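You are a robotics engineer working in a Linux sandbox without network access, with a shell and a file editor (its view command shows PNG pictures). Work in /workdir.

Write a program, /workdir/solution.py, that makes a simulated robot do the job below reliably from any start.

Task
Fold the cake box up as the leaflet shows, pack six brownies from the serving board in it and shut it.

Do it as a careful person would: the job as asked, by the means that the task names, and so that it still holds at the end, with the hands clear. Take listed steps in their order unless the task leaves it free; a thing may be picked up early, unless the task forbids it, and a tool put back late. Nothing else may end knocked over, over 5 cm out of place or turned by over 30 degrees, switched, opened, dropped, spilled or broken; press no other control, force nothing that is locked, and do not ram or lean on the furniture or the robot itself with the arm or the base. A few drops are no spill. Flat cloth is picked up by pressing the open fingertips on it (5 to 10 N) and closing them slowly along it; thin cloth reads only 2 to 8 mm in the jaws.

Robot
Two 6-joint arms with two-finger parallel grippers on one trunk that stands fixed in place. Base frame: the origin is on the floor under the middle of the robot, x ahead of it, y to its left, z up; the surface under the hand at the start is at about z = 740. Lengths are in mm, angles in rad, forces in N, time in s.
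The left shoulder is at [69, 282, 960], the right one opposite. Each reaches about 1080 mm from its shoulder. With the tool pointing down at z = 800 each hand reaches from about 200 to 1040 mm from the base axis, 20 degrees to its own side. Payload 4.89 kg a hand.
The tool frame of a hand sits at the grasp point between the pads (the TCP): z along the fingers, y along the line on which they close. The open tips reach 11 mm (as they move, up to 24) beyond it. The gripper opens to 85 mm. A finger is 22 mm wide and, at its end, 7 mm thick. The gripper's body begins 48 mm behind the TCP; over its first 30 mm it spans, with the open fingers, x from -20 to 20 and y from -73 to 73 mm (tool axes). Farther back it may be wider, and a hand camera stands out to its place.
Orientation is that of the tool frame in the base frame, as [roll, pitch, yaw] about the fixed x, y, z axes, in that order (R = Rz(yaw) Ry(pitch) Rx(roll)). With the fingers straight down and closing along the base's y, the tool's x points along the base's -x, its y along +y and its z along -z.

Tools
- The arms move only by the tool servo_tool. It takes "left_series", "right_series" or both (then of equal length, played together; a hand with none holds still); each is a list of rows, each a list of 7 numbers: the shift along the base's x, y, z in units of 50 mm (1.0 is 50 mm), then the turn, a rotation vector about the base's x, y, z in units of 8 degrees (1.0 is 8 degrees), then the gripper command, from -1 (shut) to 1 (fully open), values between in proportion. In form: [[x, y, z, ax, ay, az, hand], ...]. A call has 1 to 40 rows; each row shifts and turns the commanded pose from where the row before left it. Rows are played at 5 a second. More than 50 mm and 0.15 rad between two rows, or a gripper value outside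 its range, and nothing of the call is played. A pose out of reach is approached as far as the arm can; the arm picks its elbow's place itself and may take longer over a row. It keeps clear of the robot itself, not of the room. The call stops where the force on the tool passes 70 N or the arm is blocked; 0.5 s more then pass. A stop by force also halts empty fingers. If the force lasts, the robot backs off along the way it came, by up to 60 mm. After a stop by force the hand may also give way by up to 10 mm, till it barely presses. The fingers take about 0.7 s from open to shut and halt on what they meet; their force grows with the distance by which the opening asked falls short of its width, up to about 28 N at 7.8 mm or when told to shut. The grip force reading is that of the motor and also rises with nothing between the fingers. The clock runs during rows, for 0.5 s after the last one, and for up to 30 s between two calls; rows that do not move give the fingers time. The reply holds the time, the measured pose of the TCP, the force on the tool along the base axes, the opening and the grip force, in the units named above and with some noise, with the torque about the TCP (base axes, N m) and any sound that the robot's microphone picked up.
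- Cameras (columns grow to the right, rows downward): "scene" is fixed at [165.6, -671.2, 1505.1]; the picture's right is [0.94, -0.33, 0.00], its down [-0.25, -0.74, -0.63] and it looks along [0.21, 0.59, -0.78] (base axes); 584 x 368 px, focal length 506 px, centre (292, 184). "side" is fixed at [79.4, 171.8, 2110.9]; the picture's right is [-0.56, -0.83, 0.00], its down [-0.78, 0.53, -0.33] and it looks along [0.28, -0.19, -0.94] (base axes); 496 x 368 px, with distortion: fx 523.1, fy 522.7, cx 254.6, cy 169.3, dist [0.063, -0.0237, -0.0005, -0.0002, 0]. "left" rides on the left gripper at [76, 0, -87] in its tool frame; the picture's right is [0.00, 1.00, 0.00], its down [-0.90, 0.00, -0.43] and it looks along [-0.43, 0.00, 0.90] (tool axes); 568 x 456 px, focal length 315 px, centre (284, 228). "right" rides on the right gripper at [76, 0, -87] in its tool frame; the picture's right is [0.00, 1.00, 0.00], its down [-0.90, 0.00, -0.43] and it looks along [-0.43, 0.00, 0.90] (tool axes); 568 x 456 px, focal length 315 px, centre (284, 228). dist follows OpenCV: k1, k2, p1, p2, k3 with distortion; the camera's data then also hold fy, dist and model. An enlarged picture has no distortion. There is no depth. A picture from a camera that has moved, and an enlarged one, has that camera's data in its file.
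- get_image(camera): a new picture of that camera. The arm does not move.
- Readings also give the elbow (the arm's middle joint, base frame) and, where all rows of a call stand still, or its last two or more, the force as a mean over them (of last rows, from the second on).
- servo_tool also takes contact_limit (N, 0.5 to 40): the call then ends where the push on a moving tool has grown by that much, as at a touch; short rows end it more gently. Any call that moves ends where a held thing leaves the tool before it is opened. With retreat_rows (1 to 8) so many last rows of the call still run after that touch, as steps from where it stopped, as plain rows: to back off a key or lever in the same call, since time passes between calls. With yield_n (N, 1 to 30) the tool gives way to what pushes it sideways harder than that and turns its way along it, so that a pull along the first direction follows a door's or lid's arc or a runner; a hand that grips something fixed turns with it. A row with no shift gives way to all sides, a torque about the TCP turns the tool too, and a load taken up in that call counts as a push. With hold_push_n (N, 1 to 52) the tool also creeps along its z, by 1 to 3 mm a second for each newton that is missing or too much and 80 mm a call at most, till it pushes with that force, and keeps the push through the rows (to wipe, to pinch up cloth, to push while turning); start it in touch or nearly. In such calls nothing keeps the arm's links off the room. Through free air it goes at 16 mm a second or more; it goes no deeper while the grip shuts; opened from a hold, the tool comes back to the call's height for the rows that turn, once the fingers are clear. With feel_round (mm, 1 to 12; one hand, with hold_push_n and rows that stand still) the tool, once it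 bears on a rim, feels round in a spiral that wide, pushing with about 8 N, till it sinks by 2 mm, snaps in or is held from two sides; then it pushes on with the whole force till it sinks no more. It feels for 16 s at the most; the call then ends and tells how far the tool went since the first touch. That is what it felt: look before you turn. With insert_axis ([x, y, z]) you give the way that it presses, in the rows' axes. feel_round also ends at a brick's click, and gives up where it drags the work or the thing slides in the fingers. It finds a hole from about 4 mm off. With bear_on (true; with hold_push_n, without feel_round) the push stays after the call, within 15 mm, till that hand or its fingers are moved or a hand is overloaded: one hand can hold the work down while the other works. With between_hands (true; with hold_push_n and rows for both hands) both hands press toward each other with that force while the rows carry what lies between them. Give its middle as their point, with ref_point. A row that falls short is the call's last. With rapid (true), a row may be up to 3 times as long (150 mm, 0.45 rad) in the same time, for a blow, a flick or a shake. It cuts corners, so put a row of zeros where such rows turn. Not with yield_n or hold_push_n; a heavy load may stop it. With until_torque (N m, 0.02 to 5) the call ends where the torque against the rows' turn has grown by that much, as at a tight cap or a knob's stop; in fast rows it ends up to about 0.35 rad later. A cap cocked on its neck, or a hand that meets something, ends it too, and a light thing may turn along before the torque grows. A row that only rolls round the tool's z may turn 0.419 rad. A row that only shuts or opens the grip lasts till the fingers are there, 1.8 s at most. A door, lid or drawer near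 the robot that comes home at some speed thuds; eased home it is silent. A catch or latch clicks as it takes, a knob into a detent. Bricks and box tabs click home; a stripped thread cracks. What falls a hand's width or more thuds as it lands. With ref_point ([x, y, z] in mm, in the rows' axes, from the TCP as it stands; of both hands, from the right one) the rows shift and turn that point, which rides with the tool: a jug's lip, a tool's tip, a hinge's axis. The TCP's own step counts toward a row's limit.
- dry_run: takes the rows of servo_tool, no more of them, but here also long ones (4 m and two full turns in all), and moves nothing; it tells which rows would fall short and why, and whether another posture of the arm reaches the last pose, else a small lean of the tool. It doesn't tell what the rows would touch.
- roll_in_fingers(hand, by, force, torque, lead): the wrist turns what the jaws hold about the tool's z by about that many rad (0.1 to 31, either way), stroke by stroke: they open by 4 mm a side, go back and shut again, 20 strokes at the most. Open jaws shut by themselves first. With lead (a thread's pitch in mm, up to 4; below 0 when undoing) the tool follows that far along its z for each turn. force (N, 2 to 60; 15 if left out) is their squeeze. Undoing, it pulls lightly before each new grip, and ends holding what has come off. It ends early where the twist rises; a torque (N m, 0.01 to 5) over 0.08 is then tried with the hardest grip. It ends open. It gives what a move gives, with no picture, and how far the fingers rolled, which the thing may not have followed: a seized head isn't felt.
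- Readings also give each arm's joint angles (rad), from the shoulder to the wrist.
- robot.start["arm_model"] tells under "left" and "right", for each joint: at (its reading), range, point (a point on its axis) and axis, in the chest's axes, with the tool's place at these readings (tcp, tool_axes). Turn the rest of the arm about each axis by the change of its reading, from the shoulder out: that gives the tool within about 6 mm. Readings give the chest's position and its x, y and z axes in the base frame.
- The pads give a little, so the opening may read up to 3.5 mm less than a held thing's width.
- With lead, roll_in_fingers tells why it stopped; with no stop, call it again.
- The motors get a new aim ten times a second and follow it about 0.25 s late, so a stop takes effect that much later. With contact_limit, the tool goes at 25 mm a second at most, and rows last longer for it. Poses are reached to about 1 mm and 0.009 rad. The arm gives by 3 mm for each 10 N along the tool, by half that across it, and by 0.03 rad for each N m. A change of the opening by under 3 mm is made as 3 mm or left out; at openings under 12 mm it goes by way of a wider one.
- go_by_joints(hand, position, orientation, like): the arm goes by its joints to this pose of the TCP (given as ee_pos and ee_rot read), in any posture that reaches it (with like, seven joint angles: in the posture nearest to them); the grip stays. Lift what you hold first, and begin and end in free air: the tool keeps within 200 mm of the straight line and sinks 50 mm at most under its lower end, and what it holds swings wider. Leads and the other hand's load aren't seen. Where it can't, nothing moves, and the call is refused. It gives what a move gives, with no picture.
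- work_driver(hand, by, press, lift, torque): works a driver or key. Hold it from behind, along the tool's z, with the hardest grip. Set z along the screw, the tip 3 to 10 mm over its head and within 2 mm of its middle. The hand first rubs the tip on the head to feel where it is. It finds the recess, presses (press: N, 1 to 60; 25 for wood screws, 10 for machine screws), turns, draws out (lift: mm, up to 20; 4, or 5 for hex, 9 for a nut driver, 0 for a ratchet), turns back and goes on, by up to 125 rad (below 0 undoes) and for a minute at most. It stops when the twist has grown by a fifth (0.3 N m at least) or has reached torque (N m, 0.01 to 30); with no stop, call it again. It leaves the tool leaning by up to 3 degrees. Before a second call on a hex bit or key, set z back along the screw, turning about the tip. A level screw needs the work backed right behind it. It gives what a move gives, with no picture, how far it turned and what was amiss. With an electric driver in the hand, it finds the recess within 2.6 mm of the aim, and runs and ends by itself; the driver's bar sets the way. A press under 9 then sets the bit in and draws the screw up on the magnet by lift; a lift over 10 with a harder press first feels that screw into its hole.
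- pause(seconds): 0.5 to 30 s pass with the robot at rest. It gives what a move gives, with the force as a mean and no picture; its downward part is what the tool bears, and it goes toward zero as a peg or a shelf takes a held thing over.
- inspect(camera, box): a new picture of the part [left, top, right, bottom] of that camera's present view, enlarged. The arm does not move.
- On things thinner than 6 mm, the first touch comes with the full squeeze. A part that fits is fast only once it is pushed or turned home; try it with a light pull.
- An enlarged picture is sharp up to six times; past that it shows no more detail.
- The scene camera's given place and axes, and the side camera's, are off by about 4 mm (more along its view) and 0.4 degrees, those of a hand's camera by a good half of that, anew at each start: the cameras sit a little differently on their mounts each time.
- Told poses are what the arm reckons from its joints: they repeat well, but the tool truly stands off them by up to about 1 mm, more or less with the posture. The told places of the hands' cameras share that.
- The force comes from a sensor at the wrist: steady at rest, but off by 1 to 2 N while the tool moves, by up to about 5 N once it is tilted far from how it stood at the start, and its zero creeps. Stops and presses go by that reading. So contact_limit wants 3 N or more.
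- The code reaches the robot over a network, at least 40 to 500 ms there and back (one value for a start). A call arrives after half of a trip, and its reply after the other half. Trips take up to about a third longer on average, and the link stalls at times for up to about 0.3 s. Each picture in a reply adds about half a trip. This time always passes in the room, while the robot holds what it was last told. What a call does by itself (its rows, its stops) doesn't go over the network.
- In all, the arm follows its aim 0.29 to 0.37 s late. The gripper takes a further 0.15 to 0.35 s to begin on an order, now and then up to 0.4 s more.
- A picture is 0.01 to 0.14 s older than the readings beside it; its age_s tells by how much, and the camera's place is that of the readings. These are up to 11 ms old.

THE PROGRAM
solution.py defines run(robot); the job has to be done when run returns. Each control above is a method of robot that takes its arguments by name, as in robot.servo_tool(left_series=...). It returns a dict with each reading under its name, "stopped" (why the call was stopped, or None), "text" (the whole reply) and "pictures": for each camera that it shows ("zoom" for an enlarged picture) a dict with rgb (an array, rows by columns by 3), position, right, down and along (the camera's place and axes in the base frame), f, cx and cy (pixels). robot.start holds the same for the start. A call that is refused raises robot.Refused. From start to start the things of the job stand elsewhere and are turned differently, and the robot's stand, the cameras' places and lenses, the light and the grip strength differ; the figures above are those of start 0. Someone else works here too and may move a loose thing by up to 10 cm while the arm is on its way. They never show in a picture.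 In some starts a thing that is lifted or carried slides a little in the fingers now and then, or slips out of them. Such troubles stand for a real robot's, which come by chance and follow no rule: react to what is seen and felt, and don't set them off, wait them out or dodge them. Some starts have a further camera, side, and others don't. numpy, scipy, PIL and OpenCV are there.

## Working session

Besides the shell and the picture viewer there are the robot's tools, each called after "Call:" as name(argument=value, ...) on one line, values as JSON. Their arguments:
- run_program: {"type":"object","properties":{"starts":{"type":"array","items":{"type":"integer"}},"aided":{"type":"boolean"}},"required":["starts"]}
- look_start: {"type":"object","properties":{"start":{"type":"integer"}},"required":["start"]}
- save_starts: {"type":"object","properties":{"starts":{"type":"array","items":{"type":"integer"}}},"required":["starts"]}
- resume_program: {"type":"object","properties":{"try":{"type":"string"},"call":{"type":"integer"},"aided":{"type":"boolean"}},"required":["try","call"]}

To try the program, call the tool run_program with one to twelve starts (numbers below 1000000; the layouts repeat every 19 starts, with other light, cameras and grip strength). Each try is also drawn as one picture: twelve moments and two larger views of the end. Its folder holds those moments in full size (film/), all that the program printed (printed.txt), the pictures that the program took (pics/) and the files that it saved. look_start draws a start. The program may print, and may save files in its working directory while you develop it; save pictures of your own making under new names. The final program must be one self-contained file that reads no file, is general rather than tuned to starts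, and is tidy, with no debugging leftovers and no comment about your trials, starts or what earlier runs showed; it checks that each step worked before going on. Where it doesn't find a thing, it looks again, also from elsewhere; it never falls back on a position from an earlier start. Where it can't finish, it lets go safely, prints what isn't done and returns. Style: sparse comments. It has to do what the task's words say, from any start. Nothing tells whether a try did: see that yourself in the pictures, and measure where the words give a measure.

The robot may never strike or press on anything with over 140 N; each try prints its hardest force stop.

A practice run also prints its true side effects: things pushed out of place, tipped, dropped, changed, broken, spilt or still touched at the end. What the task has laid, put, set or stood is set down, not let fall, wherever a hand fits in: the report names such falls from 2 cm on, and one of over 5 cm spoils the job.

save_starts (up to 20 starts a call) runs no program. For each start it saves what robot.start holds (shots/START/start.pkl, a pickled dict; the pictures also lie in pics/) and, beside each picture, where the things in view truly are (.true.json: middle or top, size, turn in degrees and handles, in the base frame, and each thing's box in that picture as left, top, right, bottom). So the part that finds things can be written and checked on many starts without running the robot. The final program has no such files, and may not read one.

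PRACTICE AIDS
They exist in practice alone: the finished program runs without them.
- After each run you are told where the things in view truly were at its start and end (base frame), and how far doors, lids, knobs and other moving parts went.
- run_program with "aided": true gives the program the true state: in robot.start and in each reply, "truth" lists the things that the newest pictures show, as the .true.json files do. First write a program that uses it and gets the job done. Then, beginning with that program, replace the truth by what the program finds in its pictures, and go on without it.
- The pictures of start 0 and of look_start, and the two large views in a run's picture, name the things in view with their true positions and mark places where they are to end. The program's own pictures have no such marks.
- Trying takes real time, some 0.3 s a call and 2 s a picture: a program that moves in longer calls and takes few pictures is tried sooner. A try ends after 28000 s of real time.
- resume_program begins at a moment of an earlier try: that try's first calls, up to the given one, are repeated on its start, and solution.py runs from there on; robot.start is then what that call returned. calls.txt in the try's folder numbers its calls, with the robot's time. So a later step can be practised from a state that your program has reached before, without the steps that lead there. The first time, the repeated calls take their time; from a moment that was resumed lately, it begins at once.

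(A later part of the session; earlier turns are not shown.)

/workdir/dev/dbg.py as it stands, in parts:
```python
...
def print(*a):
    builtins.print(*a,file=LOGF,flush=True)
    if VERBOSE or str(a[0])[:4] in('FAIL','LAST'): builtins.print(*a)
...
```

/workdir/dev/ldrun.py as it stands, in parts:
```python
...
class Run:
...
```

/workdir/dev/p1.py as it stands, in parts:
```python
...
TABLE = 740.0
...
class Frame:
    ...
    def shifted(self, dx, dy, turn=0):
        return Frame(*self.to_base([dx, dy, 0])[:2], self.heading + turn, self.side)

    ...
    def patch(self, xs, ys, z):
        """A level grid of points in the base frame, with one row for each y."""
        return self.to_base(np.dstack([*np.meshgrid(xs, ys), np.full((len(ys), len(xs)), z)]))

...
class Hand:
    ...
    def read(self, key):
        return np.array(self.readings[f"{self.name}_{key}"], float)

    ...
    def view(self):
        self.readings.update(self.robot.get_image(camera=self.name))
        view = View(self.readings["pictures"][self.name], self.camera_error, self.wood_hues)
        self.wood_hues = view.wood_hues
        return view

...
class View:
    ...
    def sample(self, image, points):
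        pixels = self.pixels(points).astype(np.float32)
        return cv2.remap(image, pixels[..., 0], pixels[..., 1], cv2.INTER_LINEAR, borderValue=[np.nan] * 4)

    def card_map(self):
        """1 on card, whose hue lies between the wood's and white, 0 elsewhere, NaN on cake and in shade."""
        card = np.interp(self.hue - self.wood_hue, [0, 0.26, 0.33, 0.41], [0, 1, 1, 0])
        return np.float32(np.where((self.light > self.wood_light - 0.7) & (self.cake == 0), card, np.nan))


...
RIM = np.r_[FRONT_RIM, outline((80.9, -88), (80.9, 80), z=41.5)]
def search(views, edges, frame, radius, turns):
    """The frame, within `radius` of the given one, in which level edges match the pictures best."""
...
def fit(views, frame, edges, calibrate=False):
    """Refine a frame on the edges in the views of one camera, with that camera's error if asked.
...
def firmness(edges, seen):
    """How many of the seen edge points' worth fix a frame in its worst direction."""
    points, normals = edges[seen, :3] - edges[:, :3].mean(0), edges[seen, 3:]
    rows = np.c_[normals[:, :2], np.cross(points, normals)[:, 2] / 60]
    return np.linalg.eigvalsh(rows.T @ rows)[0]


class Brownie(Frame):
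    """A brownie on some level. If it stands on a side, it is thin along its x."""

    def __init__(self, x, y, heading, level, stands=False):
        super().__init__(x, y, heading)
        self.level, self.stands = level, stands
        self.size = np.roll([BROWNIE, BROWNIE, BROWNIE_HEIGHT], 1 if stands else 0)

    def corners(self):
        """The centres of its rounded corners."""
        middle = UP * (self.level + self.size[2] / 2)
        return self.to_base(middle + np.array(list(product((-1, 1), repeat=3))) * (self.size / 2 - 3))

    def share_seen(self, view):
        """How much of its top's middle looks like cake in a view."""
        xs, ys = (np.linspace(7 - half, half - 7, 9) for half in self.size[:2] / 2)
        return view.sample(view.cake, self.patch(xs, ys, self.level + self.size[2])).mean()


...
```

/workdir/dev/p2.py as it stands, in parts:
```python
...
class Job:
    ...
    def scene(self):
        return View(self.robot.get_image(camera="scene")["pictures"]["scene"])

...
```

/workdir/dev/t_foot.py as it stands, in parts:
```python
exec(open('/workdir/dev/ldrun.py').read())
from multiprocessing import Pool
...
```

```bash
cd /workdir && cat dev/p2.py
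```

```text
# ---------------------------------------------------------------- the job


class FrontPlane:
    """Poses of the hand by points (u, z), where u is measured out from the front wall's hinge."""

    def __init__(self, box, x=0):
        self.frame = box.shifted(x, FRONT_HINGE)

    def pose(self, u, z, lean=0, opening=0):
        return self.frame.pose([0, -u, z], opening, lean)

    def at_crease(self, wall, lean, off, opening=0):
        """The fingertips `off` short of the crease atop the wall, which stands at the angle `wall`."""
        return self.pose(*polar(WALL, wall) + (0, CARD / 2) + polar(off, 90 + lean), lean, opening)

    def astride(self, inner, outer):
        return self.frame.jaws(*((-u, z) for u, z in (inner, outer)))

    def from_outside(self, outer, opening=84, slant=130):
        return self.astride(outer + polar(opening, slant), outer)

    def from_inside(self, lean, opening):
        """The outer finger leaning over the top of the upright wall."""
        outer = (0, 41) + polar(26, lean - 90)
        return self.astride(outer - polar(opening, lean), outer)


class LidPlane:
    """Poses of the hand by points (y, z) in the plane in which the lid swings; at 180 it is shut."""

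    def __init__(self, box):
        self.box = box

    @staticmethod
    def point(angle, along, off):
        return (BACK_HINGE, CARD / 2 + WALL) + polar(along, angle) + polar(off, angle - 90)

    def finger(self, tip, opening=0, lean=35):
        """One fingertip's inner corner at `tip`, the other on the side to which the hand leans."""
        return self.box.pose([0, *tip + np.sign(lean) * polar(opening / 2, -lean)], opening, lean)

    def on_lid(self, angle, along, off, opening=0, lean=35):
        return self.finger(self.point(angle, along, off), opening, lean)

    def behind(self, angle, y):
        """One finger on the lid, the other behind the back wall, where it keeps the box in place."""
        return self.box.jaws(self.point(angle, 60, CARD / 2), (y, 25))

    def on_corner(self, gap, flap, down=26, squeeze=0, off=0):
        """One finger on the lid, which stands `gap` open, the other `down` the flap, bent by `flap`."""
        angle = 180 - gap
        on_flap = (self.point(angle, LID_LENGTH, off) + polar(down, angle + flap)
                   + polar(CARD / 2 - squeeze, angle + flap - 90))
        return self.box.jaws(self.point(angle, LID_LENGTH - 30, off + CARD / 2), on_flap)


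class Job:
    """`front` is the hand at the box's front end, `rear` the one at its lid."""

    SPOTS = [(x, y) for y in (-29, 31) for x in (46, 0, -46)]

    def __init__(self, robot):
        self.robot, readings = robot, dict(robot.start)
        self.hands = [Hand(robot, name, readings) for name in ("left", "right")]
        self.hands[0].other, self.hands[1].other = self.hands[::-1]
        self.front = self.rear = self.box = self.board = None
        self.headroom, self.grips = 70, []

    # Looking

    def scene(self):
        return View(self.robot.get_image(camera="scene")["pictures"]["scene"])

    def rest_pose(self, hand):
        """High up and near the hand's shoulder, swung out from the box."""
        shoulder = hand.arm.points[0]
        heading = bearing(self.box.origin - shoulder) + 35 * np.sign(shoulder[1])
        return self.box.pose([*self.box.from_base(shoulder + [*polar(400, heading), 0])[:2], 300])

    def step_aside(self, hand):
        hand.travel(self.rest_pose(hand), self.headroom)

    def look(self, hand, y, x=-5, height=210, turn=0):
        """A view of a place from above, or aslant where the arm is too short for that."""
        toward = unit([*self.box.from_base(hand.arm.points[0])[:2] - (x, y), 0])
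        camera = [*polar(1, turn), 0]
        poses = [self.box.pose([x, y, height] + toward * height * sin(lean), 0, lean, toward, camera)
                 for lean in (0, 8, 16, 24, 32)]
        hand.travel(max(poses, key=lambda pose: hand.ease([pose])), self.headroom)
        return hand.view()

    def locate(self, hand, edges, y=None):
        """Find the box anew by some of its edges, from over y or the hand's own end. Returns the view."""
        if y is None:
            y = -70 if hand is self.front else 130
        for x, height in ((-5, 210), (-5, 210), (-45, 280), (35, 280), (-5, 210)):
            view = self.look(hand, y, x, height)
            frame, _, seen = fit([view], self.box, edges)
            if firmness(edges, seen) >= 8:
                self.box = frame
                return view
            frame = search([view, self.scene()], edges, self.box, 190, range(-45, 46, 3))[1]
            frame, _, seen = fit([view], frame, edges)
            if firmness(edges, seen) >= 8:
                self.box = frame
        raise Stuck("the box is not to be seen")

    def lies_flat(self, view, edges):
        return find_edges(view, self.box, edges, 2)[0].mean() > 0.4

    def survey(self):
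        ahead = Frame(600, 0, 90)
        for x, turn in ((-170, 0), (-110, 40), (-110, -40)):
            for hand, y in zip(self.hands, (190, -190)):
                hand.travel(ahead.pose([x, y, 370], camera=[*polar(-1, turn), 0]), 300)
            views = [self.scene()] + [hand.view() for hand in self.hands]
            score, blank = search(views, BLANK, ahead, 420, range(0, 360, 3))
            brownies = [found.origin for view in views for found in find_brownies(view)
                        if np.linalg.norm(found.origin - blank.origin) < 500]
            if score > 0.45 and len(brownies) > 2:
                break
        else:
            raise Stuck("the blank and the brownies are not to be seen")
        side = -np.sign(blank.from_base(np.median(brownies, 0))[0])
        self.box = Frame(*blank.origin[:2], blank.heading, side)
        self.front, self.rear = self.hands if side > 0 else self.hands[::-1]

        views = []
        for hand in self.hands:
            hand.travel(self.rest_pose(hand), 300)
        for hand, y in ((self.rear, 110), (self.front, 30)):
            self.step_aside(hand.other)
            views += self.calibrate(hand, y)
        self.find_board(views)

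    def calibrate(self, hand, y):
        """Find how the hand's camera really sits, from views of the blank with the wrist turned."""
        for _ in range(3):
            views = [self.locate(hand, BLANK, y)]
            views += [self.look(hand, y, turn=turn) for turn in (45, -45)]
            frame, error, _ = fit(views, self.box, BLANK, calibrate=True)
            if sum(firmness(BLANK, find_edges(view, frame, BLANK, 2)[0]) >= 8 for view in views) >= 2:
                self.box, hand.camera_error = frame, error
                return views
        raise Stuck("the views of the blank do not agree")

    def find_board(self, views):
        """The frame of the row of brownies."""
        places = []
        for extra in (None, (-90, -60), (-90, 80), (-20, 0)):
            if extra:
                views = [self.look(self.front, extra[1], extra[0], 280)]
            for view in views:
                for found in find_brownies(view):
                    if all(np.linalg.norm(found.origin - place) > 30 for place in places):
                        places.append(found.origin)
            lines = [Frame(*a[:2], bearing(b - a)) for a in places for b in places if a is not b]
            rows = [[place for place in places if abs(line.from_base(place)[0]) < 15] for line in lines]
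            row = max(rows, key=len, default=[])
            if len(row) >= 6:
                break
        if len(row) < 4:
            raise Stuck("the serving board is not to be seen")
        middle = np.mean(row, 0)
        turn = wrap(bearing(np.linalg.svd(row - middle)[2][0]) - self.box.heading, 180)
        self.board = Frame(*middle[:2], self.box.heading + turn, self.box.side)

    # Holding and bending

    def holding(self, x, y, toward, lean=33, level=CARD):
        """The closed fingers on the card, leaning out of the other hand's way."""
        return self.box.pose([x, y, level], 0, lean, toward, np.cross(toward, UP) * np.sign(toward[1]))

    def hold(self, hand, pose, force):
        hand.travel(raised(pose, 55))
        if hand.move(raised(pose, 9), step=5, contact_limit=5) or not hand.touch(raised(pose, -6)):
            hand.let_go()
            return False
        hand.press(force)
        return True

    def hold_and_locate(self, hand, edges, hold, force, look_at=None):
        """Pin the box down, then have the other hand see where it lies."""
        for _ in range(3):
            self.step_aside(hand.other)
            pose = self.holding(*hold)
            held = self.hold(hand, pose, force)
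            self.locate(hand.other, edges, look_at)
            if held and np.linalg.norm(tip_of(self.holding(*hold)) - tip_of(pose)) < 12:
                return
            hand.let_go()
        raise Stuck("the box could not be held down")

    def beside(self, hinge, out, camera=NEAR, level=0):
        """Poses by (r, z) that put the narrow side of the closed fingers at r out from a hinge."""
        return lambda r, z: self.box.pose(hinge + out * (r + FINGER) + UP * (z + level), camera=camera)

    def camera_side(self, hand, *places):
        """The side, front or back, on which the camera suits the arm better with the hand turned across."""
        return max((BACK, -BACK),
                   key=lambda camera: hand.ease([self.box.pose(place, camera=camera) for place in places]))

    def feel_table(self, hand, hinge, out, camera, clear):
        """As `beside`, with the table's level felt at r = `clear` or, where it ends, through the card."""
        at = self.beside(hinge, out, camera)
        for r, cover in ((clear, 0), (0, CARD)):
            hand.travel(at(r, cover + 5))
            hand.touch(at(r, cover - 4))
            level = hand.tip()[2] - TABLE - cover
            if level > -1:
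                break
        hand.move(at(r, 12), at(clear, 12), at(clear, 3), step=10)
        return self.beside(hinge, out, camera, level)

    def fold_panel(self, hand, hinge, out, width, tail, times=1, camera=NEAR):
        """Raise a flat panel by friction on its edge, then bend it on through the points of `tail`."""
        at = self.feel_table(hand, hinge, out, camera, width + 6)
        idle = hand.force()
        # The first stroke slips off, but leaves the edge high enough for the second.
        hand.move(at(width + 6, 0.3), at(width, 0.3), at(width - 10, 0),
                  *(at(width * cos(a) - 11, width * sin(a)) for a in (6, 12, 18, 24)),
                  at(width + 6, 0.45 * width), at(width + 6, 0.6), step=3.5)
        hand.move(at(width + 1, 0.5), at(width - 7, 0), *self.arc(at, width, range(12, 61, 6)),
                  at(0, 0.68 * width), step=3)
        risen = (hand.force() - idle) @ self.box.axes @ out > 2
        for _ in range(times if risen else 0):
            hand.move(*(at(*point) for point in tail), step=4, rest=2)
            hand.move(*(at(*point) for point in tail[::-1]), at(14, 0.7 * width), step=8)
        hand.move(at(25, 0.75 * width), at(25, 70), step=10)
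        return risen

    @staticmethod
    def arc(at, width, angles):
        return [at(width * cos(a) - 7 * min(1, (90 - a) / 50), width * (sin(a) - 0.1) - 1.5) for a in angles]

    # The steps

    def fold_side(self, s):
        edges = np.r_[FRONT, SLOTS, LID, BACK_WALL, side_outline(-1)]

        def roles(end):
            """The working hand, the middle of the hinge for it, and the place and lean of the other hand."""
            return (self.rear if end > 0 else self.front, NEAR * SIDE_HINGE * s + BACK * 15 * end,
                    (-42 * s, -30 * end, -BACK * 0.9 * end - NEAR * 0.3 * s))

        def ease(hand, hinge, hold):
            at = self.beside(hinge, NEAR * s)
            poses = [at(SIDE_WIDTH + 6, 70), at(SIDE_WIDTH + 6, 0), at(-28, 10)]
            return hand.ease(poses, self.holding(*hold))

        hand, hinge, hold = max(map(roles, (-1, 1)), key=lambda plan: ease(*plan))
        self.hold_and_locate(hand.other, edges, hold, 50)
        for _ in range(3):
            risen = self.fold_panel(hand, hinge, NEAR * s, SIDE_WIDTH,
                                    [(-10, 27), (-21, 26), (-27, 19), (-28, 10)], 4)
            view = self.locate(hand, edges)
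            if risen and not self.lies_flat(view, side_outline(s)):
                hand.other.let_go()
                return
        raise Stuck("a side did not come up")

    def work_place(self):
        """A place beside the board, with room for a finger between, where both arms work at ease."""
        front, rear = self.front, self.rear

        def ease(box):
            at_front = [*(box.pose([x, -105, z]) for x, z in ((135, 70), (135, 10), (-135, 10))),
                        FrontPlane(box).from_outside((60, 8))]
            at_lid = [box.pose([-135, 105, 70]), box.pose([0, 335, 0]),
                      *(box.pose([0, 312, z], 0, 35) for z in (40, 150))]
            return min(0.55, front.ease(at_front, self.rest_pose(rear)),
                       rear.ease(at_lid, self.rest_pose(front)))

        reach = (-10, -190) if self.box.side > 0 else (0, -50)
        return max((self.board.shifted(BOARD_WIDTH / 2 + 36 + SIDE_HINGE + SIDE_WIDTH, y)
                    for y in np.linspace(*reach, 10)), key=ease)

    def slide_blank(self):
        """Take the blank by its raised side and draw it to the work place."""
        goal, grip = self.work_place(), [SIDE_HINGE, 0, 16]
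        edges = np.r_[FRONT, SLOTS, LID, side_outline(-1)]

        def ease(hand, camera):
            poses = [frame.pose(grip, camera=camera) for frame in (self.box, goal)]
            return hand.ease(poses, self.rest_pose(hand.other))

        hand, camera = max(product(self.hands, (-BACK, BACK)), key=lambda plan: ease(*plan))
        self.step_aside(hand.other)
        for _ in range(4):
            self.locate(hand, edges, 30)
            turn, shift = wrap(goal.heading - self.box.heading), goal.origin - self.box.origin
            if abs(turn) < 2 and np.linalg.norm(shift) < 6:
                return
            frames = [self.box]
            for k in np.linspace(0, 1, 9):
                frame = Frame(*(self.box.origin + k * shift)[:2], self.box.heading + k * turn, goal.side)
                gap = self.board.from_base(frame.to_base(BLANK[:, :3]))[:, 0].min() - BOARD_WIDTH / 2
                origin = frame.origin + self.board.axes[:, 0] * max(0, 15 - gap)
                frames.append(Frame(*origin[:2], frame.heading, goal.side))
            hand.travel(self.box.pose([SIDE_HINGE + 3, 0, 60], 40, camera=camera))
            astride = self.box.pose(np.add(grip, NEAR * 3), 40, camera=camera)
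            if not hand.move(astride, step=5, contact_limit=5):
                hand.move(self.box.pose(grip, camera=camera), step=1, rest=4)
                hand.move(*(frame.pose(grip, camera=camera) for frame in frames), step=8, rest=2)
                hand.move(hand.offset(0, 24), rest=3)
< truncated lines 309-464 >
...(50)
        wing = [(-8, 21), (-17, 20), (-23, 15), (-26, 9), (-28, -1)]
        panels = [(wing_outline(s), NEAR * WING_HINGE * s + BACK * 220, NEAR * s, WING_WIDTH, wing)
                  for s in (-1, 1)]
        panels.append((FLAP, BACK * FLAP_HINGE, BACK, FLAP_WIDTH, [(-4, 20)]))
        self.locate(rear, LID, 290)
        for edges, hinge, out, width, tail in panels:
            camera = self.camera_side(rear, hinge + out * 50, hinge) if edges is FLAP else NEAR
            if not any(self.fold_panel(rear, hinge, out, width, tail, 1, camera) for _ in range(3)):
                raise Stuck("a wing or the flap did not come up")
        self.step_aside(rear)
        front.let_go(step=4)
        front.move(*map(on_lid, (25, 35, 45)), self.box.pose([0, 90, 130], 0, 33, -BACK), step=6)
        # The lid may outweigh the tray and leave it tipped up.
        front.move(self.box.pose([0, 40, 130]))
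        front.move(self.box.pose([0, 40, CARD + 3]), step=5, contact_limit=4)
        front.move(self.box.pose([0, 40, 130]), step=20)

    def floor(self, point):
        """The level of what lies under a point."""
        if (np.abs(self.box.from_base(point)[:2]) < SIDE_HINGE).all():
            return CARD
        on_board = (np.abs(self.board.from_base(point)[:2]) < (BOARD_WIDTH / 2, BOARD_LENGTH / 2)).all()
        return BOARD_HEIGHT if on_board else 0

    def no_room(self, place, brownies):
        """A wall or another brownie is where the open fingers would go."""
        fingers = place.patch((-FINGER, FINGER), np.r_[-42:-25:4, 26:43:4], 0)
        walls = np.abs(np.abs(self.box.from_base(fingers)[..., :2]).max(2) - SIDE_HINGE)
        return walls.min() < 4 or any(
            np.abs(other.from_base(fingers[1:-1])[..., :2]).max(2).min() < BROWNIE / 2 for other in brownies)

    def tries(self, place):
        """How often a brownie was gripped here by the same two faces, which may have given a little."""
        return sum(np.linalg.norm(place.origin - other.origin) < 20
                   and abs(wrap(place.heading - other.heading, 180)) < 45 for other in self.grips)

    def plan_grip(self, brownie, others, goal):
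        """The hand, its lean and the brownie's frame, turned so that the fingers close along its y."""
        def merit(hand, lean, turn):
            place = brownie.squared_to(self.box, turn)
            poses = [place.grip(90, 52, lean), place.grip(10, 52, lean)]
            if brownie.stands:
                # Its top faces away from the wall it fell off, and ends up if it faces the camera.
                cost = 5 * abs(place.axes[:, 1] @ brownie.axes[:, 0]) - 0.3 * self.open_side(place)
            else:
                poses.append(goal.grip(70, 46, lean))
                cost = abs(turn) / 100 + 2 * self.no_room(place, others) + 1.5 * self.tries(place)
            return hand.ease(poses, self.rest_pose(hand.other)) - lean / 100 - cost

        hand, lean, turn = max(product((self.front, self.rear), (0, 16), (0, 90, -90, 180)),
                               key=lambda plan: merit(*plan))
        return hand, lean, brownie.squared_to(self.box, turn)

    def open_side(self, place):
        """1 if the place's x points away from the nearest wall, else -1."""
        local = [self.box.from_base(place.to_base(NEAR * x))[:2] for x in (-1, 1)]
        return 2 * np.abs(np.abs(local).max(1) - SIDE_HINGE).argmax() - 1

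    def pick(self, hand, lean, place, brownie):
        """Grip the brownie. Returns the grip's place and its height, or None."""
        over = place.grip(90, 52, lean)
        inward = unit((hand.arm.points[0] - over[0]) * (1, 1, 0))
        hand.travel((over[0] + inward * 80 + UP * 80, *over[1:]), self.headroom)
        hand.move(over, rest=2)
        view = hand.view()
        seen = [other for other in find_brownies(view, self.floor)
                if other.stands == brownie.stands and np.linalg.norm(other.origin - brownie.origin) < 30]
        if seen:
            place, brownie = seen[0].squared_to(place), seen[0]
        elif not brownie.share_seen(view) > 0.9:
            return None
        if brownie.stands:
            place = place.shifted(4 * self.open_side(place), 0)
        depth, opening = brownie.size[2] - 17, BROWNIE - 1.5 - 0.6 * min(3, self.tries(place))
        z = brownie.level + depth
        self.grips.append(place)
        hand.move(place.grip(max(z + 30, 50), 52, lean))
        if hand.move(place.grip(z, 52, lean), step=4, contact_limit=4):
            if hand.tip()[2] > TABLE + BOARD_HEIGHT + 7:
                hand.move(hand.offset(UP * 40))
                return None
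            z = BOARD_HEIGHT + depth
        # Cake dents easily: close in small steps, to just under its width.
        hand.move(*(place.grip(z, opening + gap, lean) for gap in (9.6, 6.4, 3.2, 0)), rest=4)
        if hand.is_gripping():
            return place, z
        hand.release()
        return None

    def rim_in_place(self, view):
        """The front wall's top edge shows wherever the picture's border and the fingers allow."""
        in_view = view.sample(view.light, self.box.to_base([FRONT_RIM[:, :3]])) > view.wood_light - 1
        return find_edges(view, self.box, FRONT_RIM, 4)[0].sum() >= 0.4 * in_view.sum()

    def carry(self, hand, lean, place, z, spot):
        """Tells whether the held brownie got to its spot.

        It goes back if it slides so low that it would catch the wall, or if the spot is gone or blocked.
        """
        def set_down(place, z):
            hand.move(place.grip(z + 0.3, opening, lean), step=3, rest=2, contact_limit=4)
            return hand.tip()[2] < TABLE + z + 15

        opening, goal, seat = hand.aim[2], self.box.shifted(*spot), hand.overhang(hand.view())
        way = [place, goal]
        if self.floor(place.origin) != CARD:
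            # In over a side wall, clear of the lid and of the brownies packed before.
            way.insert(1, self.box.shifted(np.sign(self.box.from_base(place.origin)[0]) * 140, spot[1]))
        way = [frame.grip(53, opening, lean) for frame in way]
        for stop, pose in enumerate(way):
            hand.move(pose, step=20, rest=1)
            view = hand.view()
            slide = hand.overhang(view) - seat
            if not -8 < slide < 20 and not hand.is_gripping():
                return False
            if 4 < slide < 20:
                break
        arrived = pose is way[-1] and self.rim_in_place(view) and set_down(goal, CARD + 5)
        if not arrived:
            hand.move(*way[stop::-1], step=20, rest=1)
            set_down(place, z)
        hand.release()
        return arrived

    def lay_flat(self, hand, lean, place, vacant):
        """Set the held brownie on the board, turned so far that it settles on its broad face."""
        def way(turn):
            goal = Frame(*vacant.origin[:2], self.board.heading + turn, self.board.side)
            return [place.grip(69, opening, lean), goal.grip(69, opening, lean),
                    *(goal.pose([0, 0, z], opening, lean - 55, NEAR) for z in (69, 20))]

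        opening = hand.aim[2]
        *above, down = max(map(way, (90, -90)), key=hand.ease)
        hand.move(*above, step=20)
        hand.move(down, step=3, contact_limit=3)
        hand.release()

    def loose_brownies(self, view):
        """The brownies in a view that are neither packed nor among other people's things."""
        def loose(brownie):
            x, y, _ = self.board.from_base(brownie.origin)
            gap = np.linalg.norm(self.box.from_base(brownie.origin)[:2] - np.array(self.SPOTS), axis=1).min()
            return abs(y) < BOARD_LENGTH / 2 + 110 and x > -130 and (gap > 9 or brownie.stands)

        return list(filter(loose, find_brownies(view, self.floor)))

    def seek_brownies(self):
        middle = self.box.from_base(self.board.origin)[1]
        over_board = [(-135, middle + shift) for shift in (0, -150, 150)]
        for x, y in (*over_board, (30, -150), (130, 50), (30, 200)):
            hand = max((self.front, self.rear),
                       key=lambda hand: hand.ease([self.box.pose([x, y, 170])], self.rest_pose(hand.other)))
            self.step_aside(hand.other)
            found = self.loose_brownies(self.look(hand, y, x))
            if found:
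                return [brownie for brownie in found if brownie.level != CARD] or found
        raise Stuck("no more brownies are to be seen")

    def pack(self):
        hand, waiting, vacant, misses = self.front, [], self.board, 0
        for attempt in range(24):
            view = self.locate(hand, RIM, (0, -30, 30)[misses % 3])
            strays = [brownie for brownie in self.loose_brownies(view) if brownie.level == CARD][:1]
            free = [spot for spot in self.SPOTS if not self.filled(view, spot) or any(
                np.linalg.norm(self.box.from_base(stray.origin)[:2] - spot) < 30 for stray in strays)]
            if not free:
                return
            waiting = waiting or strays or self.seek_brownies()
            waiting.sort(key=lambda brownie: self.box.from_base(brownie.origin)[1])
            brownie = (strays or waiting)[0]
            waiting = [other for other in waiting if other is not brownie]
            if brownie.level == BOARD_HEIGHT:
                vacant = brownie
            hand, lean, place = self.plan_grip(brownie, waiting + find_brownies(view, self.floor),
                                               self.box.shifted(*free[0]))
            self.step_aside(hand.other)
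            misses = max(0, attempt + len(free) - len(self.SPOTS))
            held = self.pick(hand, lean, place, brownie)
            if held and brownie.stands:
                self.lay_flat(hand, lean, held[0], vacant)
            elif held and self.carry(hand, lean, *held, free[0]):
                continue
            waiting = []
        raise Stuck("not all brownies could be packed")

    def filled(self, view, spot):
        return Brownie(*self.box.to_base([*spot, 0])[:2], self.box.heading, CARD).share_seen(view) > 0.5

    def swing_lid(self):
        """The rear hand swings the lid over till it stands ajar, while the front hand holds the box."""
        front, rear = self.front, self.rear
        self.hold_and_locate(front, RIM, (0, -77, -BACK, 42, 46), 25, look_at=60)
        lid = LidPlane(self.box)
        rear.travel(lid.finger((312, 40)), self.headroom)
        rear.move(*(lid.finger(polar(185, a) + (BACK_HINGE + 8 * a / 90, CARD / 2))
                    for a in range(10, 91, 4)), step=12)
        rear.move(*(lid.on_lid(a, 190 - a / 2, 8) for a in range(94, 123, 4)), step=8)
        rear.move(lid.on_lid(128, 120, 7, 20), lid.on_lid(134, 105, 6, 45), lid.on_lid(140, 88, 4, 70),
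                  lid.on_lid(146, 72, 3, 82), lid.on_lid(149, 60, 2, 82), step=5)
        way_out = ((0, 0, 30), (0, -30, 38), (0, -60, 86))
        front.move(*(front.offset(self.box.axes @ shift) for shift in way_out), step=8)
        front.move(front.aim, rest=2)
        front.aim = (*front.measured(), 0)
        rear.move(lid.behind(156, 95), lid.behind(158, 87), step=3)

    def bend_flap(self, gap):
        """Tells whether the flap is bent in. It may evade the finger, or its edge may jam the jaws."""
        hand, lid = self.front, LidPlane(self.box)
        hand.move(lid.on_corner(22, 35, off=50), lid.on_corner(22, 35, off=10), rest=2)
        idle = hand.force()
        hand.move(lid.on_corner(gap + 2, 35), lid.on_corner(gap + 1, 50), step=3)
        for stage in ((gap, 65, 26, 1), (gap, 80, 26, 2), (gap - 1, 100, 22, 4)):
            hand.move(lid.on_corner(*stage), step=2, rest=2)
        push = (idle - hand.force()) @ self.box.axes[:, 1]
        if push > 1.5 and hand.read("gripper_width") < hand.aim[2] + 5:
            return True
        # Open wide, or the finger would hook the flap on its way up.
        hand.move(hand.offset(0, 85), rest=4)
        hand.move(hand.offset(UP * 45), step=10)
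        return False

    def press_lid(self):
        hand, lid = self.front, LidPlane(self.box)
        # The flap has to be well down inside the front wall before the finger lets it spring back.
        for stage in ((13, 103, 18, 5), (9, 103, 18, 5), (6.5, 97, 12, 5)):
            hand.move(lid.on_corner(*stage), step=2, rest=2)
        hand.move(lid.on_lid(176, 133, 1.5, 60, -5), step=1.5, rest=2)
        hand.move(lid.on_lid(180, 133, -0.5, 60, -5), step=2, rest=2)
        hand.move(hand.offset(UP * 42), step=4)
        hand.move(hand.offset(UP * 45), step=10)

    def lid_is_down(self):
        """From low in front, no brownie shows under the flap."""
        high, low = (self.box.pose([0, -140, z], 0, 42, -BACK) for z in (130, 70))
        self.front.move(high, low, rest=2)
        view = self.front.view()
        self.front.move(high)
        return not any(self.filled(view, spot) for spot in self.SPOTS)

    def shut(self):
        self.swing_lid()
        for gap in (19, 18, 17, 16, 15):
            if self.bend_flap(gap):
                self.press_lid()
                if self.lid_is_down():
                    break
        self.rear.move(LidPlane(self.box).behind(158, 100), step=6)
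        self.rear.move(self.rear.offset(UP * 80), step=6)
        self.step_aside(self.rear)
        if not self.is_shut():
            raise Stuck("the lid did not stay shut")

    def is_shut(self):
        """No brownie shows from above, and from behind the lid is seen to end short of the front wall."""
        view = self.look(self.front, 0)
        if any(self.filled(view, spot) for spot in self.SPOTS):
            return False
        self.step_aside(self.front)
        self.rear.travel(self.box.pose([-40, 150, 110], 0, 35), self.headroom)
        view = self.rear.view()
        self.step_aside(self.rear)
        lines = self.box.patch(np.arange(-70, 71, 4), np.arange(-92, -65), 43)
        profile = np.median(np.log(view.sample(view.rgb, lines)), 1)
        return np.abs(profile[3:] - profile[:-3]).max() > 0.18

    def steps(self):
        return [("finding the things", self.survey),
                ("folding the sides", self.fold_sides),
                ("folding the ears", self.fold_ears),
                ("rolling the front wall", self.roll_front),
                ("folding the back wall", self.fold_back_wall),
                ("folding the lid's wings and flap", self.fold_lid),
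                ("packing the brownies", self.pack),
                ("shutting the box", self.shut)]


def run(robot):
    job = Job(robot)
    steps = job.steps()
    for done, (_, step) in enumerate(steps):
        try:
            step()
        except (Stuck, robot.Refused) as trouble:
            for hand in job.hands:
                with suppress(Stuck, robot.Refused):
                    hand.withdraw()
            print(f"Stopped, as {trouble}. Not done: {', '.join(name for name, _ in steps[done:])}.")
            return
    print("The box is folded, packed with six brownies and shut.")
```

```bash
cd /workdir && sed -n 305,470p dev/p2.py
```

```text
            if not hand.move(astride, step=5, contact_limit=5):
                hand.move(self.box.pose(grip, camera=camera), step=1, rest=4)
                hand.move(*(frame.pose(grip, camera=camera) for frame in frames), step=8, rest=2)
                hand.move(hand.offset(0, 24), rest=3)
                self.box = goal
            hand.move(hand.offset(UP * 50), step=15)
        raise Stuck("the blank could not be drawn clear of the board")

    def fold_sides(self):
        self.fold_side(1)
        self.slide_blank()
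        self.fold_side(-1)

    def fold_ear(self, hand, s, end):
        """Sweep a finger round the ear's hinge, rising so that the ear's tip does not drag on the floor."""
        way = [(135, 92, 12), (125, 104, 12)]
        for a in (*range(-10, 160, 20), 160):
            along, across = polar(28, a + 90), polar(1, a)
            way.append((*EAR_HINGE + along + (1.5 + np.abs(across) @ [FINGER, 8]) * across,
                        np.interp(a, (30, 110), (12, 18))))
        way = [self.box.pose([s * x, end * y, z]) for x, y, z in way]
        hand.travel(way[0])
        if not hand.move(*way, step=6, contact_limit=10):
            hand.move(*way[:-6:-1], step=10)
        hand.move(hand.offset(self.box.axes @ [0, 4 * end, 52]), step=10)
        if end < 0:
            # The ear has drawn its side outward; the side has to stand upright for the front wall.
            at = self.beside(NEAR * SIDE_HINGE * s - BACK * 50, NEAR * s)
            hand.travel(at(24, 27))
            hand.move(at(-2, 27), at(15, 27), at(15, 70), step=6)

    def ear_is_in(self, view, s, end):
        """The ear's fluted top edge shows along the end of the tray."""
        ears = [self.box.shifted(s * SIDE_HINGE, end * EAR_HINGE, turn * s * end * self.box.side)
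                for turn in (-15, -9, -3, 3)]
        lines = np.vstack([ear.patch(-s * np.arange(6, 37), np.arange(-6, 7), 40) for ear in ears])
        light = np.log(view.sample(view.rgb, lines).sum(2))
        return np.median(np.abs(light[:, 6:] + light[:, :-6] - 2 * light[:, 3:-3]), 1).max() > 0.22

    def fold_ears(self):
        for hand, end, edges, wall, y, force in ((self.rear, 1, LID, BACK_WALL, -45, 25),
                                                 (self.front, -1, np.r_[FRONT, SLOTS], FRONT_WALL, 50, 40)):
            self.hold_and_locate(hand.other, edges, (0, y, -BACK * end), force)
            out = (-end, end)
            for _ in range(3):
                for s in out:
                    self.fold_ear(hand, s, end)
                view = self.locate(hand, np.r_[edges, wall])
                out = [s for s in out if not self.ear_is_in(view, s, end)]
                if not out:
                    break
            else:
                raise Stuck("an ear did not turn in")
            if hand is self.rear:
                self.front.let_go()

    def lift_front_edge(self):
        """Stroke the inner wall's edge upward, till it stays high enough for a finger to pass under it."""
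        hand = self.front
        camera = self.camera_side(hand, [0, -190, 0], [0, -150, 30])
        at = self.feel_table(hand, BACK * FRONT_HINGE, -BACK, camera, 90)
        hand.move(at(90, 0.3), at(76, 0), *(at(*polar(76 - 0.15 * a, a)) for a in range(5, 41, 5)),
                  at(92, 48), at(90, 1), step=4)
        hand.move(at(83, 1), at(80, 4), at(76, 14), at(70, 24), at(66, 28), step=4, rest=1)
        hand.move(at(90, 26), at(95, 70), step=8)

    def crease_front(self):
        """Bend the crease at the wall's top far over, with the jaws as a splint on the crease next to it."""
        hand = self.front
        for _ in range(3):
            self.lift_front_edge()
            plane = max((FrontPlane(self.box, x) for x in (0, 40, -40)), key=lambda plane: min(
                0.6, hand.ease([plane.from_outside((88, 8)), plane.at_crease(3, 38, 4)])))
            hand.move(plane.from_outside((88, 50)), plane.from_outside((88, 8)), rest=2)
            under = map(plane.from_outside, ((50, 8), (41, 12), (32, 15)))
            if not hand.move(*under, step=4, contact_limit=16):
                hand.move(plane.from_outside((30, 21), 40), plane.from_outside((30, 25), 20),
                          step=1.5, rest=2)
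                hand.move(plane.at_crease(40, -50, -1, 8), plane.at_crease(40, -50, -1), step=1, rest=4)
                if hand.read("gripper_width") > 1.5:
                    break
            hand.move(plane.from_outside((88, 25)), plane.from_outside((88, 50)), step=8)
        else:
            raise Stuck("the front wall did not come up")
        hand.move(*(plane.at_crease(40, lean, -1) for lean in range(-45, 1, 5)),
                  *(plane.at_crease(wall, 0, 0) for wall in (30, 20, 10, 3)), step=3)
        hand.move(*(plane.at_crease(3, lean, lean / 10) for lean in range(2, 39, 4)), rest=2)
        hand.move(*(plane.at_crease(wall, 32 - wall / 4, 5) for wall in range(10, 61, 10)),
                  plane.at_crease(45, 10, 5), step=4)
        hand.move(hand.offset(0, 50), rest=3)
        hand.move(plane.pose(25, 100, 0, 64), step=15)

    def roll_front(self):
        """One finger raises the front wall, the other rolls the inner wall over till its tabs click in."""
        hand, plane = self.front, FrontPlane(self.box)
        self.crease_front()
        hand.clicks = 0
        for attempt in range(3):
            hand.move(plane.from_outside((85, 60), 84, 145), rest=3)
            hand.move(*map(plane.from_outside, ((48, 9), (30, 11), (18, 19), (1, 27))),
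                      plane.from_outside((0, 33), 84, 124), step=5, rest=2)
            # The second finger passes over the inner wall's edge and bears on its face.
            hand.move(plane.from_outside((0, 33), 42, 124), step=3, rest=3)
            for inner, z in (((-22, 55), 31), ((-24, 44), 27), ((-25, 33), 22), ((-25, 22), 19)):
                hand.move(plane.astride(inner, (0, z)), step=3, rest=3)
            # Closing aslant lifts the tabs over the floor; they spring into their slots as the jaws open.
            lean = 19 + 3 * attempt
            hand.move(plane.from_inside(8, 31), step=1, rest=3)
            for opening in (30, 25, 20, 15, 10):
                hand.move(plane.from_inside(lean, opening), step=1, rest=3)
            hand.move(plane.from_inside(lean, 24), plane.pose(-3.5, 19, 0, 30), step=1, rest=3)
            hand.move(plane.pose(-3.5, 70, 0, 30), step=15)
            hand.move(plane.pose(-5, 70), rest=4)
            hand.move(plane.pose(-5, 30), step=3, contact_limit=20)
            hand.move(plane.pose(-5, 90), step=15)
            if hand.clicks >= 2:
                self.rear.let_go()
                return
        raise Stuck("the tabs did not click into their slots")

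    def fold_back_wall(self):
        """Hold the back wall down and tip the tray up against it."""
        hand = self.front
        self.hold_and_locate(self.rear, RIM, (0, 110, BACK), 30)

        def place(angle, gap=-4):
            y, z = (BACK_HINGE, 1.5) + polar(174.6 + gap, 180 - angle) + polar(24, 90 - angle)
            return [0, y - FINGER, z]

        camera = self.camera_side(hand, *map(place, (0, 45, 90)))

        def at(*where):
            return self.box.pose(place(*where), camera=camera)

        hand.travel(at(0, 12))
        idle = hand.force()
        hand.move(*map(at, range(0, 91, 5)), step=8)
        bent = np.linalg.norm(hand.force() - idle) > 2
        hand.move(*map(at, range(80, 39, -10)), at(40, 25), step=8)
        hand.move(self.box.pose([0, -60, 220], camera=camera))
        self.rear.let_go(step=2)
        self.rear.move(self.rear.offset(UP * 10), step=2)
        self.rear.move(self.rear.offset(self.box.axes @ [0, 60, 120]), step=15)
        self.headroom = 170
        if not bent:
            raise Stuck("the back wall was not folded")

    def fold_lid(self):
        """Press the lid back on the table, which tips the tray up, and fold its wings and flap."""
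        front, rear = self.front, self.rear

        def on_lid(angle):
            return self.box.pose([0, *(BACK_HINGE, 7) + polar(78, angle)], 0, 33, -BACK)

        self.step_aside(rear)
        front.move(self.box.pose([0, 100, 160], 0, 33, -BACK), on_lid(50))
        front.move(*map(on_lid, (35, 25, 15, 5)), step=5)
        if not front.touch(front.offset(UP * -17)):
            raise Stuck("the lid could not be held down")
        front.press(50)
        wing = [(-8, 21), (-17, 20), (-23, 15), (-26, 9), (-28, -1)]
        panels = [(wing_outline(s), NEAR * WING_HINGE * s + BACK * 220, NEAR * s, WING_WIDTH, wing)
                  for s in (-1, 1)]
        panels.append((FLAP, BACK * FLAP_HINGE, BACK, FLAP_WIDTH, [(-4, 20)]))
        self.locate(rear, LID, 290)
        for edges, hinge, out, width, tail in panels:
```

```bash
cd /workdir && cat dev/ldrun.py && cat dev/smoke.py && diff dev/p2_134.py dev/p2.py; diff dev/p1_134.py dev/p1.py; ls runs | tail -30
```

```text
"""load a clean run's pictures with the calibration that the program found"""
import sys,json,glob,pickle,os
exec(open('/workdir/dev/p1.py').read()+open('/workdir/dev/p2.py').read())
np.set_printoptions(precision=1,suppress=True,linewidth=200)
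class Run:
    def __init__(s,d):
        s.hues={'left':[],'right':[],'scene':[]}; s.err={k:np.zeros(6) for k in s.hues}
        fs=[f for f in sorted(glob.glob(d+'/pics/*.png')) if '/000_' not in f]
        views=[s.load(f) for f in fs[:3]]
        score,blank=search(views,BLANK,Frame(600,0,90),420,range(0,360,3))
        br=[b.origin for v in views for b in find_brownies(v) if np.linalg.norm(b.origin-blank.origin)<500]
        box=Frame(*blank.origin[:2],blank.heading,-np.sign(blank.from_base(np.median(br,0))[0]))
        for k in (3,6):
            n=fs[k][:-4].split('_')[-1]; vs=[s.load(f) for f in fs[k:k+3]]
            box=fit(vs[:1],box,BLANK)[0]; box,s.err[n],_=fit(vs,box,BLANK,calibrate=True)
        s.box=box; s.V={os.path.basename(f)[:-4]:s.load(f) for f in fs[9:]}
    def load(s,path):
        j=json.load(open(path[:-4]+'.json')); j={k:(np.array(v) if isinstance(v,list) else v) for k,v in j.items()}; j['rgb']=cv2.imread(path)[...,::-1]
        n=path[:-4].split('_')[-1]; v=View(j,s.err[n],s.hues[n] if n!='scene' else ()); s.hues[n]=v.wood_hues; return v
"""run solution.py against a dummy robot that replays the start; catches typos early"""
import pickle,runpy,os,json,numpy as np
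os.chdir('/tmp')
class R:
    class Refused(Exception): pass
    def __init__(s):
        s.start=pickle.load(open('/workdir/shots/0/start.pkl','rb')); s.n=0
        s.start['truth']=[dict(name='cake box',centre=[374,-56,742],yaw=175,tilt=0)]
    def __getattr__(s,k):
        def f(**a):
            s.n+=1
            if s.n>12: raise s.Refused('smoke end')
            return dict(s.start,stopped=None,text='')
        return f
runpy.run_path('/workdir/solution.py')['run'](R()); print('smoke ok')
70c70
<         self.headroom = 70
---
>         self.headroom, self.grips = 70, []
105c105
<             frame = search([view, self.scene()], edges, self.box, 130, range(-45, 46, 3))[1]
---
>             frame = search([view, self.scene()], edges, self.box, 190, range(-45, 46, 3))[1]
495a496,500
>     def tries(self, place):
>         """How often a brownie was gripped here by the same two faces, which may have given a little."""
>         return sum(np.linalg.norm(place.origin - other.origin) < 20
>                    and abs(wrap(place.heading - other.heading, 180)) < 45 for other in self.grips)
> 
506c511
<                 cost = abs(turn) / 100 + 2 * self.no_room(place, others)
---
>                 cost = abs(turn) / 100 + 2 * self.no_room(place, others) + 1.5 * self.tries(place)
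518c523
<     def pick(self, hand, lean, place, brownie, opening):
---
>     def pick(self, hand, lean, place, brownie):
533c538
<         depth = brownie.size[2] - 17
---
>         depth, opening = brownie.size[2] - 17, BROWNIE - 1.5 - 0.6 * min(3, self.tries(place))
534a540
>         self.grips.append(place)
542,547c548,552
<         for _ in range(3):
<             hand.move(*(place.grip(z, opening + gap, lean) for gap in (9.6, 6.4, 3.2, 0)), rest=4)
<             hand.wait()
<             if hand.read("gripper_width") < BROWNIE - 0.6:
<                 break
<         return place, z
---
>         hand.move(*(place.grip(z, opening + gap, lean) for gap in (9.6, 6.4, 3.2, 0)), rest=4)
>         if hand.is_gripping():
>             return place, z
>         hand.release()
>         return None
555c560,563
<         """Set the held brownie down on a spot, or back on its place if the spot is gone or blocked."""
---
>         """Tells whether the held brownie got to its spot.
> 
>         It goes back if it slides so low that it would catch the wall, or if the spot is gone or blocked.
>         """
560c568
<         opening, goal = hand.aim[2], self.box.shifted(*spot)
---
>         opening, goal, seat = hand.aim[2], self.box.shifted(*spot), hand.overhang(hand.view())
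566,568c574,584
<         hand.move(*way, step=20, rest=1)
<         if not (self.rim_in_place(hand.view()) and set_down(goal, CARD + 5)):
<             hand.move(*way[::-1], step=20, rest=1)
---
>         for stop, pose in enumerate(way):
>             hand.move(pose, step=20, rest=1)
>             view = hand.view()
>             slide = hand.overhang(view) - seat
>             if not -8 < slide < 20 and not hand.is_gripping():
>                 return False
>             if 4 < slide < 20:
>                 break
>         arrived = pose is way[-1] and self.rim_in_place(view) and set_down(goal, CARD + 5)
>         if not arrived:
>             hand.move(*way[stop::-1], step=20, rest=1)
570,571c586,587
<         hand.move(hand.offset(0, 46), rest=3)
<         hand.move(hand.offset(UP * 60), step=20)
---
>         hand.release()
>         return arrived
584,585c600
<         hand.move(hand.offset(0, 46), rest=3)
<         hand.move(hand.offset(UP * 90), step=20)
---
>         hand.release()
605c620
<                 return found
---
>                 return [brownie for brownie in found if brownie.level != CARD] or found
610c625
<         for attempt in range(20):
---
>         for attempt in range(24):
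627,631c642,643
<             held = self.pick(hand, lean, place, brownie, BROWNIE - min(2.4, 1.5 + 0.3 * misses))
<             if held and not brownie.stands:
<                 self.carry(hand, lean, *held, free[0])
<                 continue
<             if held:
---
>             held = self.pick(hand, lean, place, brownie)
>             if held and brownie.stands:
632a645,646
>             elif held and self.carry(hand, lean, *held, free[0]):
>                 continue
220a221,228
>     def is_gripping(self):
>         """The fingers bear on something, however lightly."""
>         forces = []
>         for _ in range(5):
>             self.wait()
>             forces.append(self.read("grasp_force"))
>         return np.mean(forces) > 0.45
> 
222,223c230,231
<         picture = self.robot.get_image(camera=self.name)["pictures"][self.name]
<         view = View(picture, self.camera_error, self.wood_hues)
---
>         self.readings.update(self.robot.get_image(camera=self.name))
>         view = View(self.readings["pictures"][self.name], self.camera_error, self.wood_hues)
226a235,240
>     def overhang(self, view):
>         """How far along the fingers a held brownie's face toward the camera is seen to reach."""
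>         tcp, tool = self.measured()
>         face = [[(BROWNIE / 2 - 1, y, z) for y in range(-8, 9, 4)] for z in np.arange(12, 55, 0.5)]
>         return 12 + 0.5 * np.cumprod(view.sample(view.dark, tcp + face @ tool.T).mean(1) > 0.5).sum()
> 
299a314,317
>     def release(self):
>         self.move(self.offset(0, 46), rest=3)
>         self.move(self.offset(UP * 70), step=20)
> 
347a366
>         self.dark = np.maximum(self.cake, self.light < self.wood_light - 1.45)
509,510c528
<     tops = view.cake > 0
<     mask = (tops | (view.light < view.wood_light - 1.45)).astype(np.uint8)
---
>     mask = view.dark.astype(np.uint8)
513a532,533
>     with_top = np.flatnonzero(np.bincount(labels[view.cake > 0], minlength=count) > 30)
>     cut_off = np.r_[0, labels[0], labels[-1], labels[:, 0], labels[:, -1]]
515c535
<     for label in np.flatnonzero(np.bincount(labels[tops], minlength=count)[1:] > 30) + 1:
---
>     for label in np.setdiff1d(with_top, cut_off):
134_start201
134_start202
134_start203
134_start204
134_start205
134_start206
134_start207
134_start208
134_start209
135_start210
135_start211
135_start212
135_start213
135_start214
135_start215
135_start216
135_start217
135_start218
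136_start214
137_start214
139_start210
140_start210
141_start210
142_start210
143_start210
144_start214
145_start210
146_start210
147_start210
148_start210
```

```bash
cd /workdir && ls runs/135_start214 && head -c 600 runs/135_start214/printed.txt; grep -ril "someone\|moved" runs/*/ --include=*.txt | head
```

```text
calls.txt
film
film.png
pics
printed.txt
solution.py
Stopped, as the box is not to be seen. Not done: packing the brownies, shutting the box.
```

```bash
cd /workdir && cat > /tmp/t_lid.py <<'EOF'
import sys,glob
exec(open('/workdir/dev/ldrun.py').read())
def behind(views,frame):
    p=frame.patch(np.arange(-60,61,10),np.arange(100,141,10),41)
    return np.nansum([v.sample(v.card_map(),p)-0.5 for v in views])/p[...,0].size
for d in sys.argv[1:]:
    r=Run(d); box=None; out=[]
    names=list(r.V)
    for n in names:
        v=r.V[n]
        if n.endswith('scene'): continue
        if abs(v.origin[2]-TABLE-320)>25: continue
        s,f=search([v],RIM,box or r.box,200 if box is None else 60,range(-24,25,3))
        f,_,seen=fit([v],f,RIM)
        if firmness(RIM,seen)>=8 and seen.mean()>0.6:
            box=f; out.append((n,round(seen.mean(),2),[round(float(behind([v],f.shifted(0,0,t))),2) for t in (0,90,-90,180)]))
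    print(d); [print('  ',o) for o in out[:4]+out[-3:]]
EOF
python /tmp/t_lid.py runs/134_start200 runs/134_start203 runs/135_start211 runs/135_start214 2>&1 | tail -40
```

```text
runs/134_start200
   ('204_right', np.float64(0.64), [0.32, -0.16, -0.44, -0.49])
   ('263_right', np.float64(0.65), [0.5, -0.21, -0.33, -0.48])
   ('282_right', np.float64(0.63), [0.5, -0.21, -0.33, -0.48])
   ('302_right', np.float64(0.62), [0.5, -0.21, -0.33, -0.48])
   ('352_right', np.float64(0.63), [0.5, -0.2, -0.33, -0.47])
   ('368_left', np.float64(0.64), [0.5, -0.15, -0.35, -0.48])
   ('407_right', np.float64(0.64), [-0.42, -0.15, -0.36, -0.47])
runs/134_start203
   ('403_left', np.float64(0.64), [-0.41, -0.28, -0.3, -0.5])
   ('403_left', np.float64(0.64), [-0.41, -0.28, -0.3, -0.5])
runs/135_start211
   ('269_left', np.float64(0.6), [0.4, -0.22, -0.21, -0.39])
   ('288_left', np.float64(0.62), [0.44, -0.25, -0.19, -0.35])
   ('303_left', np.float64(0.64), [0.43, -0.25, -0.2, -0.37])
   ('319_left', np.float64(0.62), [0.43, -0.23, -0.19, -0.36])
   ('351_left', np.float64(0.61), [0.45, -0.24, -0.19, -0.36])
   ('366_left', np.float64(0.6), [0.45, -0.23, -0.19, -0.36])
   ('406_left', np.float64(0.64), [-0.5, -0.29, -0.12, -0.39])
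runs/135_start214
   ('203_left', np.float64(0.66), [0.32, -0.36, -0.22, -0.46])
   ('262_left', np.float64(0.66), [0.44, -0.25, -0.14, -0.43])
   ('203_left', np.float64(0.66), [0.32, -0.36, -0.22, -0.46])
   ('262_left', np.float64(0.66), [0.44, -0.25, -0.14, -0.43])
```

```bash
cd /workdir && python - <<'EOF'
p='dev/p2.py'; s=open(p).read()
old='''            frame = search([view, self.scene()], edges, self.box, 190, range(-45, 46, 3))[1]
            frame, _, seen = fit([view], frame, edges)
'''
new='''            frame = search([view, self.scene()], edges, self.box, 130, range(-45, 46, 3))[1]
            frame, _, seen = fit([view], lid_behind(view, frame) if edges is RIM else frame, edges)
'''
assert old in s
open(p,'w').write(s.replace(old,new))
p='dev/p1.py'; s=open(p).read()
old='''class Brownie(Frame):
'''
new='''def lid_behind(view, frame):
    """The tray looks alike from all sides: its back is the side beyond which there is more card."""
    def card_beyond(turned):
        behind = turned.patch(np.arange(-60, 61, 10), np.arange(100, 141, 10), 41)
        return max(0, np.nansum(view.sample(view.card_map(), behind) - 0.5))

    return max((frame.shifted(0, 0, turn) for turn in (0, 90, -90, 180)), key=card_beyond)


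class Brownie(Frame):
'''
assert s.count(old)==1
open(p,'w').write(s.replace(old,new))
EOF
cat > /tmp/t2.py <<'EOF'
exec(open('/workdir/dev/ldrun.py').read())
r=Run('runs/135_start214')
print([n for n in r.V if int(n[:3])>255][:30])
v,sc=r.V['283_left'],r.V['284_scene']
f0=fit([r.V['262_left']],search([r.V['262_left']],RIM,r.box,200,range(-24,25,3))[1],RIM)[0]
print(f0.origin,f0.heading)
for prior in (f0,):
    s,f=search([v,sc],RIM,prior,130,range(-45,46,3)); print(s,f.origin,f.heading)
    f=lid_behind(v,f); print(f.origin,f.heading)
    f,_,seen=fit([v],f,RIM); print(f.origin,f.heading,seen.mean(),firmness(RIM,seen))
EOF
python /tmp/t2.py; cat dev/p1.py dev/p2.py > solution.py; python dev/smoke.py; awk 'length>110' solution.py; python -m pyflakes solution.py 2>&1 | head
```

```text
['262_left', '266_left', '270_left', '276_left', '283_left', '284_scene', '286_left', '290_left', '296_left', '303_left', '307_left', '313_left', '320_left', '324_left', '330_left', '337_left', '338_scene', '340_left', '341_scene', '343_left', '344_scene', '346_left', '347_scene', '349_left', '350_scene']
[640.1 129.5 740. ] 227.95174783270923
0.27035573 [501.9 179.  740. ] 182.95174783270923
[501.9 179.  740. ] 272.9517478327092
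[515.7 184.3 740. ] 263.057069755399 0.33064516129032256 1.716930452852585
Stopped, as smoke end. Not done: finding the things, folding the sides, folding the ears, rolling the front wall, folding the back wall, folding the lid's wings and flap, packing the brownies, shutting the box.
smoke ok
python3.13: No module named pyflakes
```

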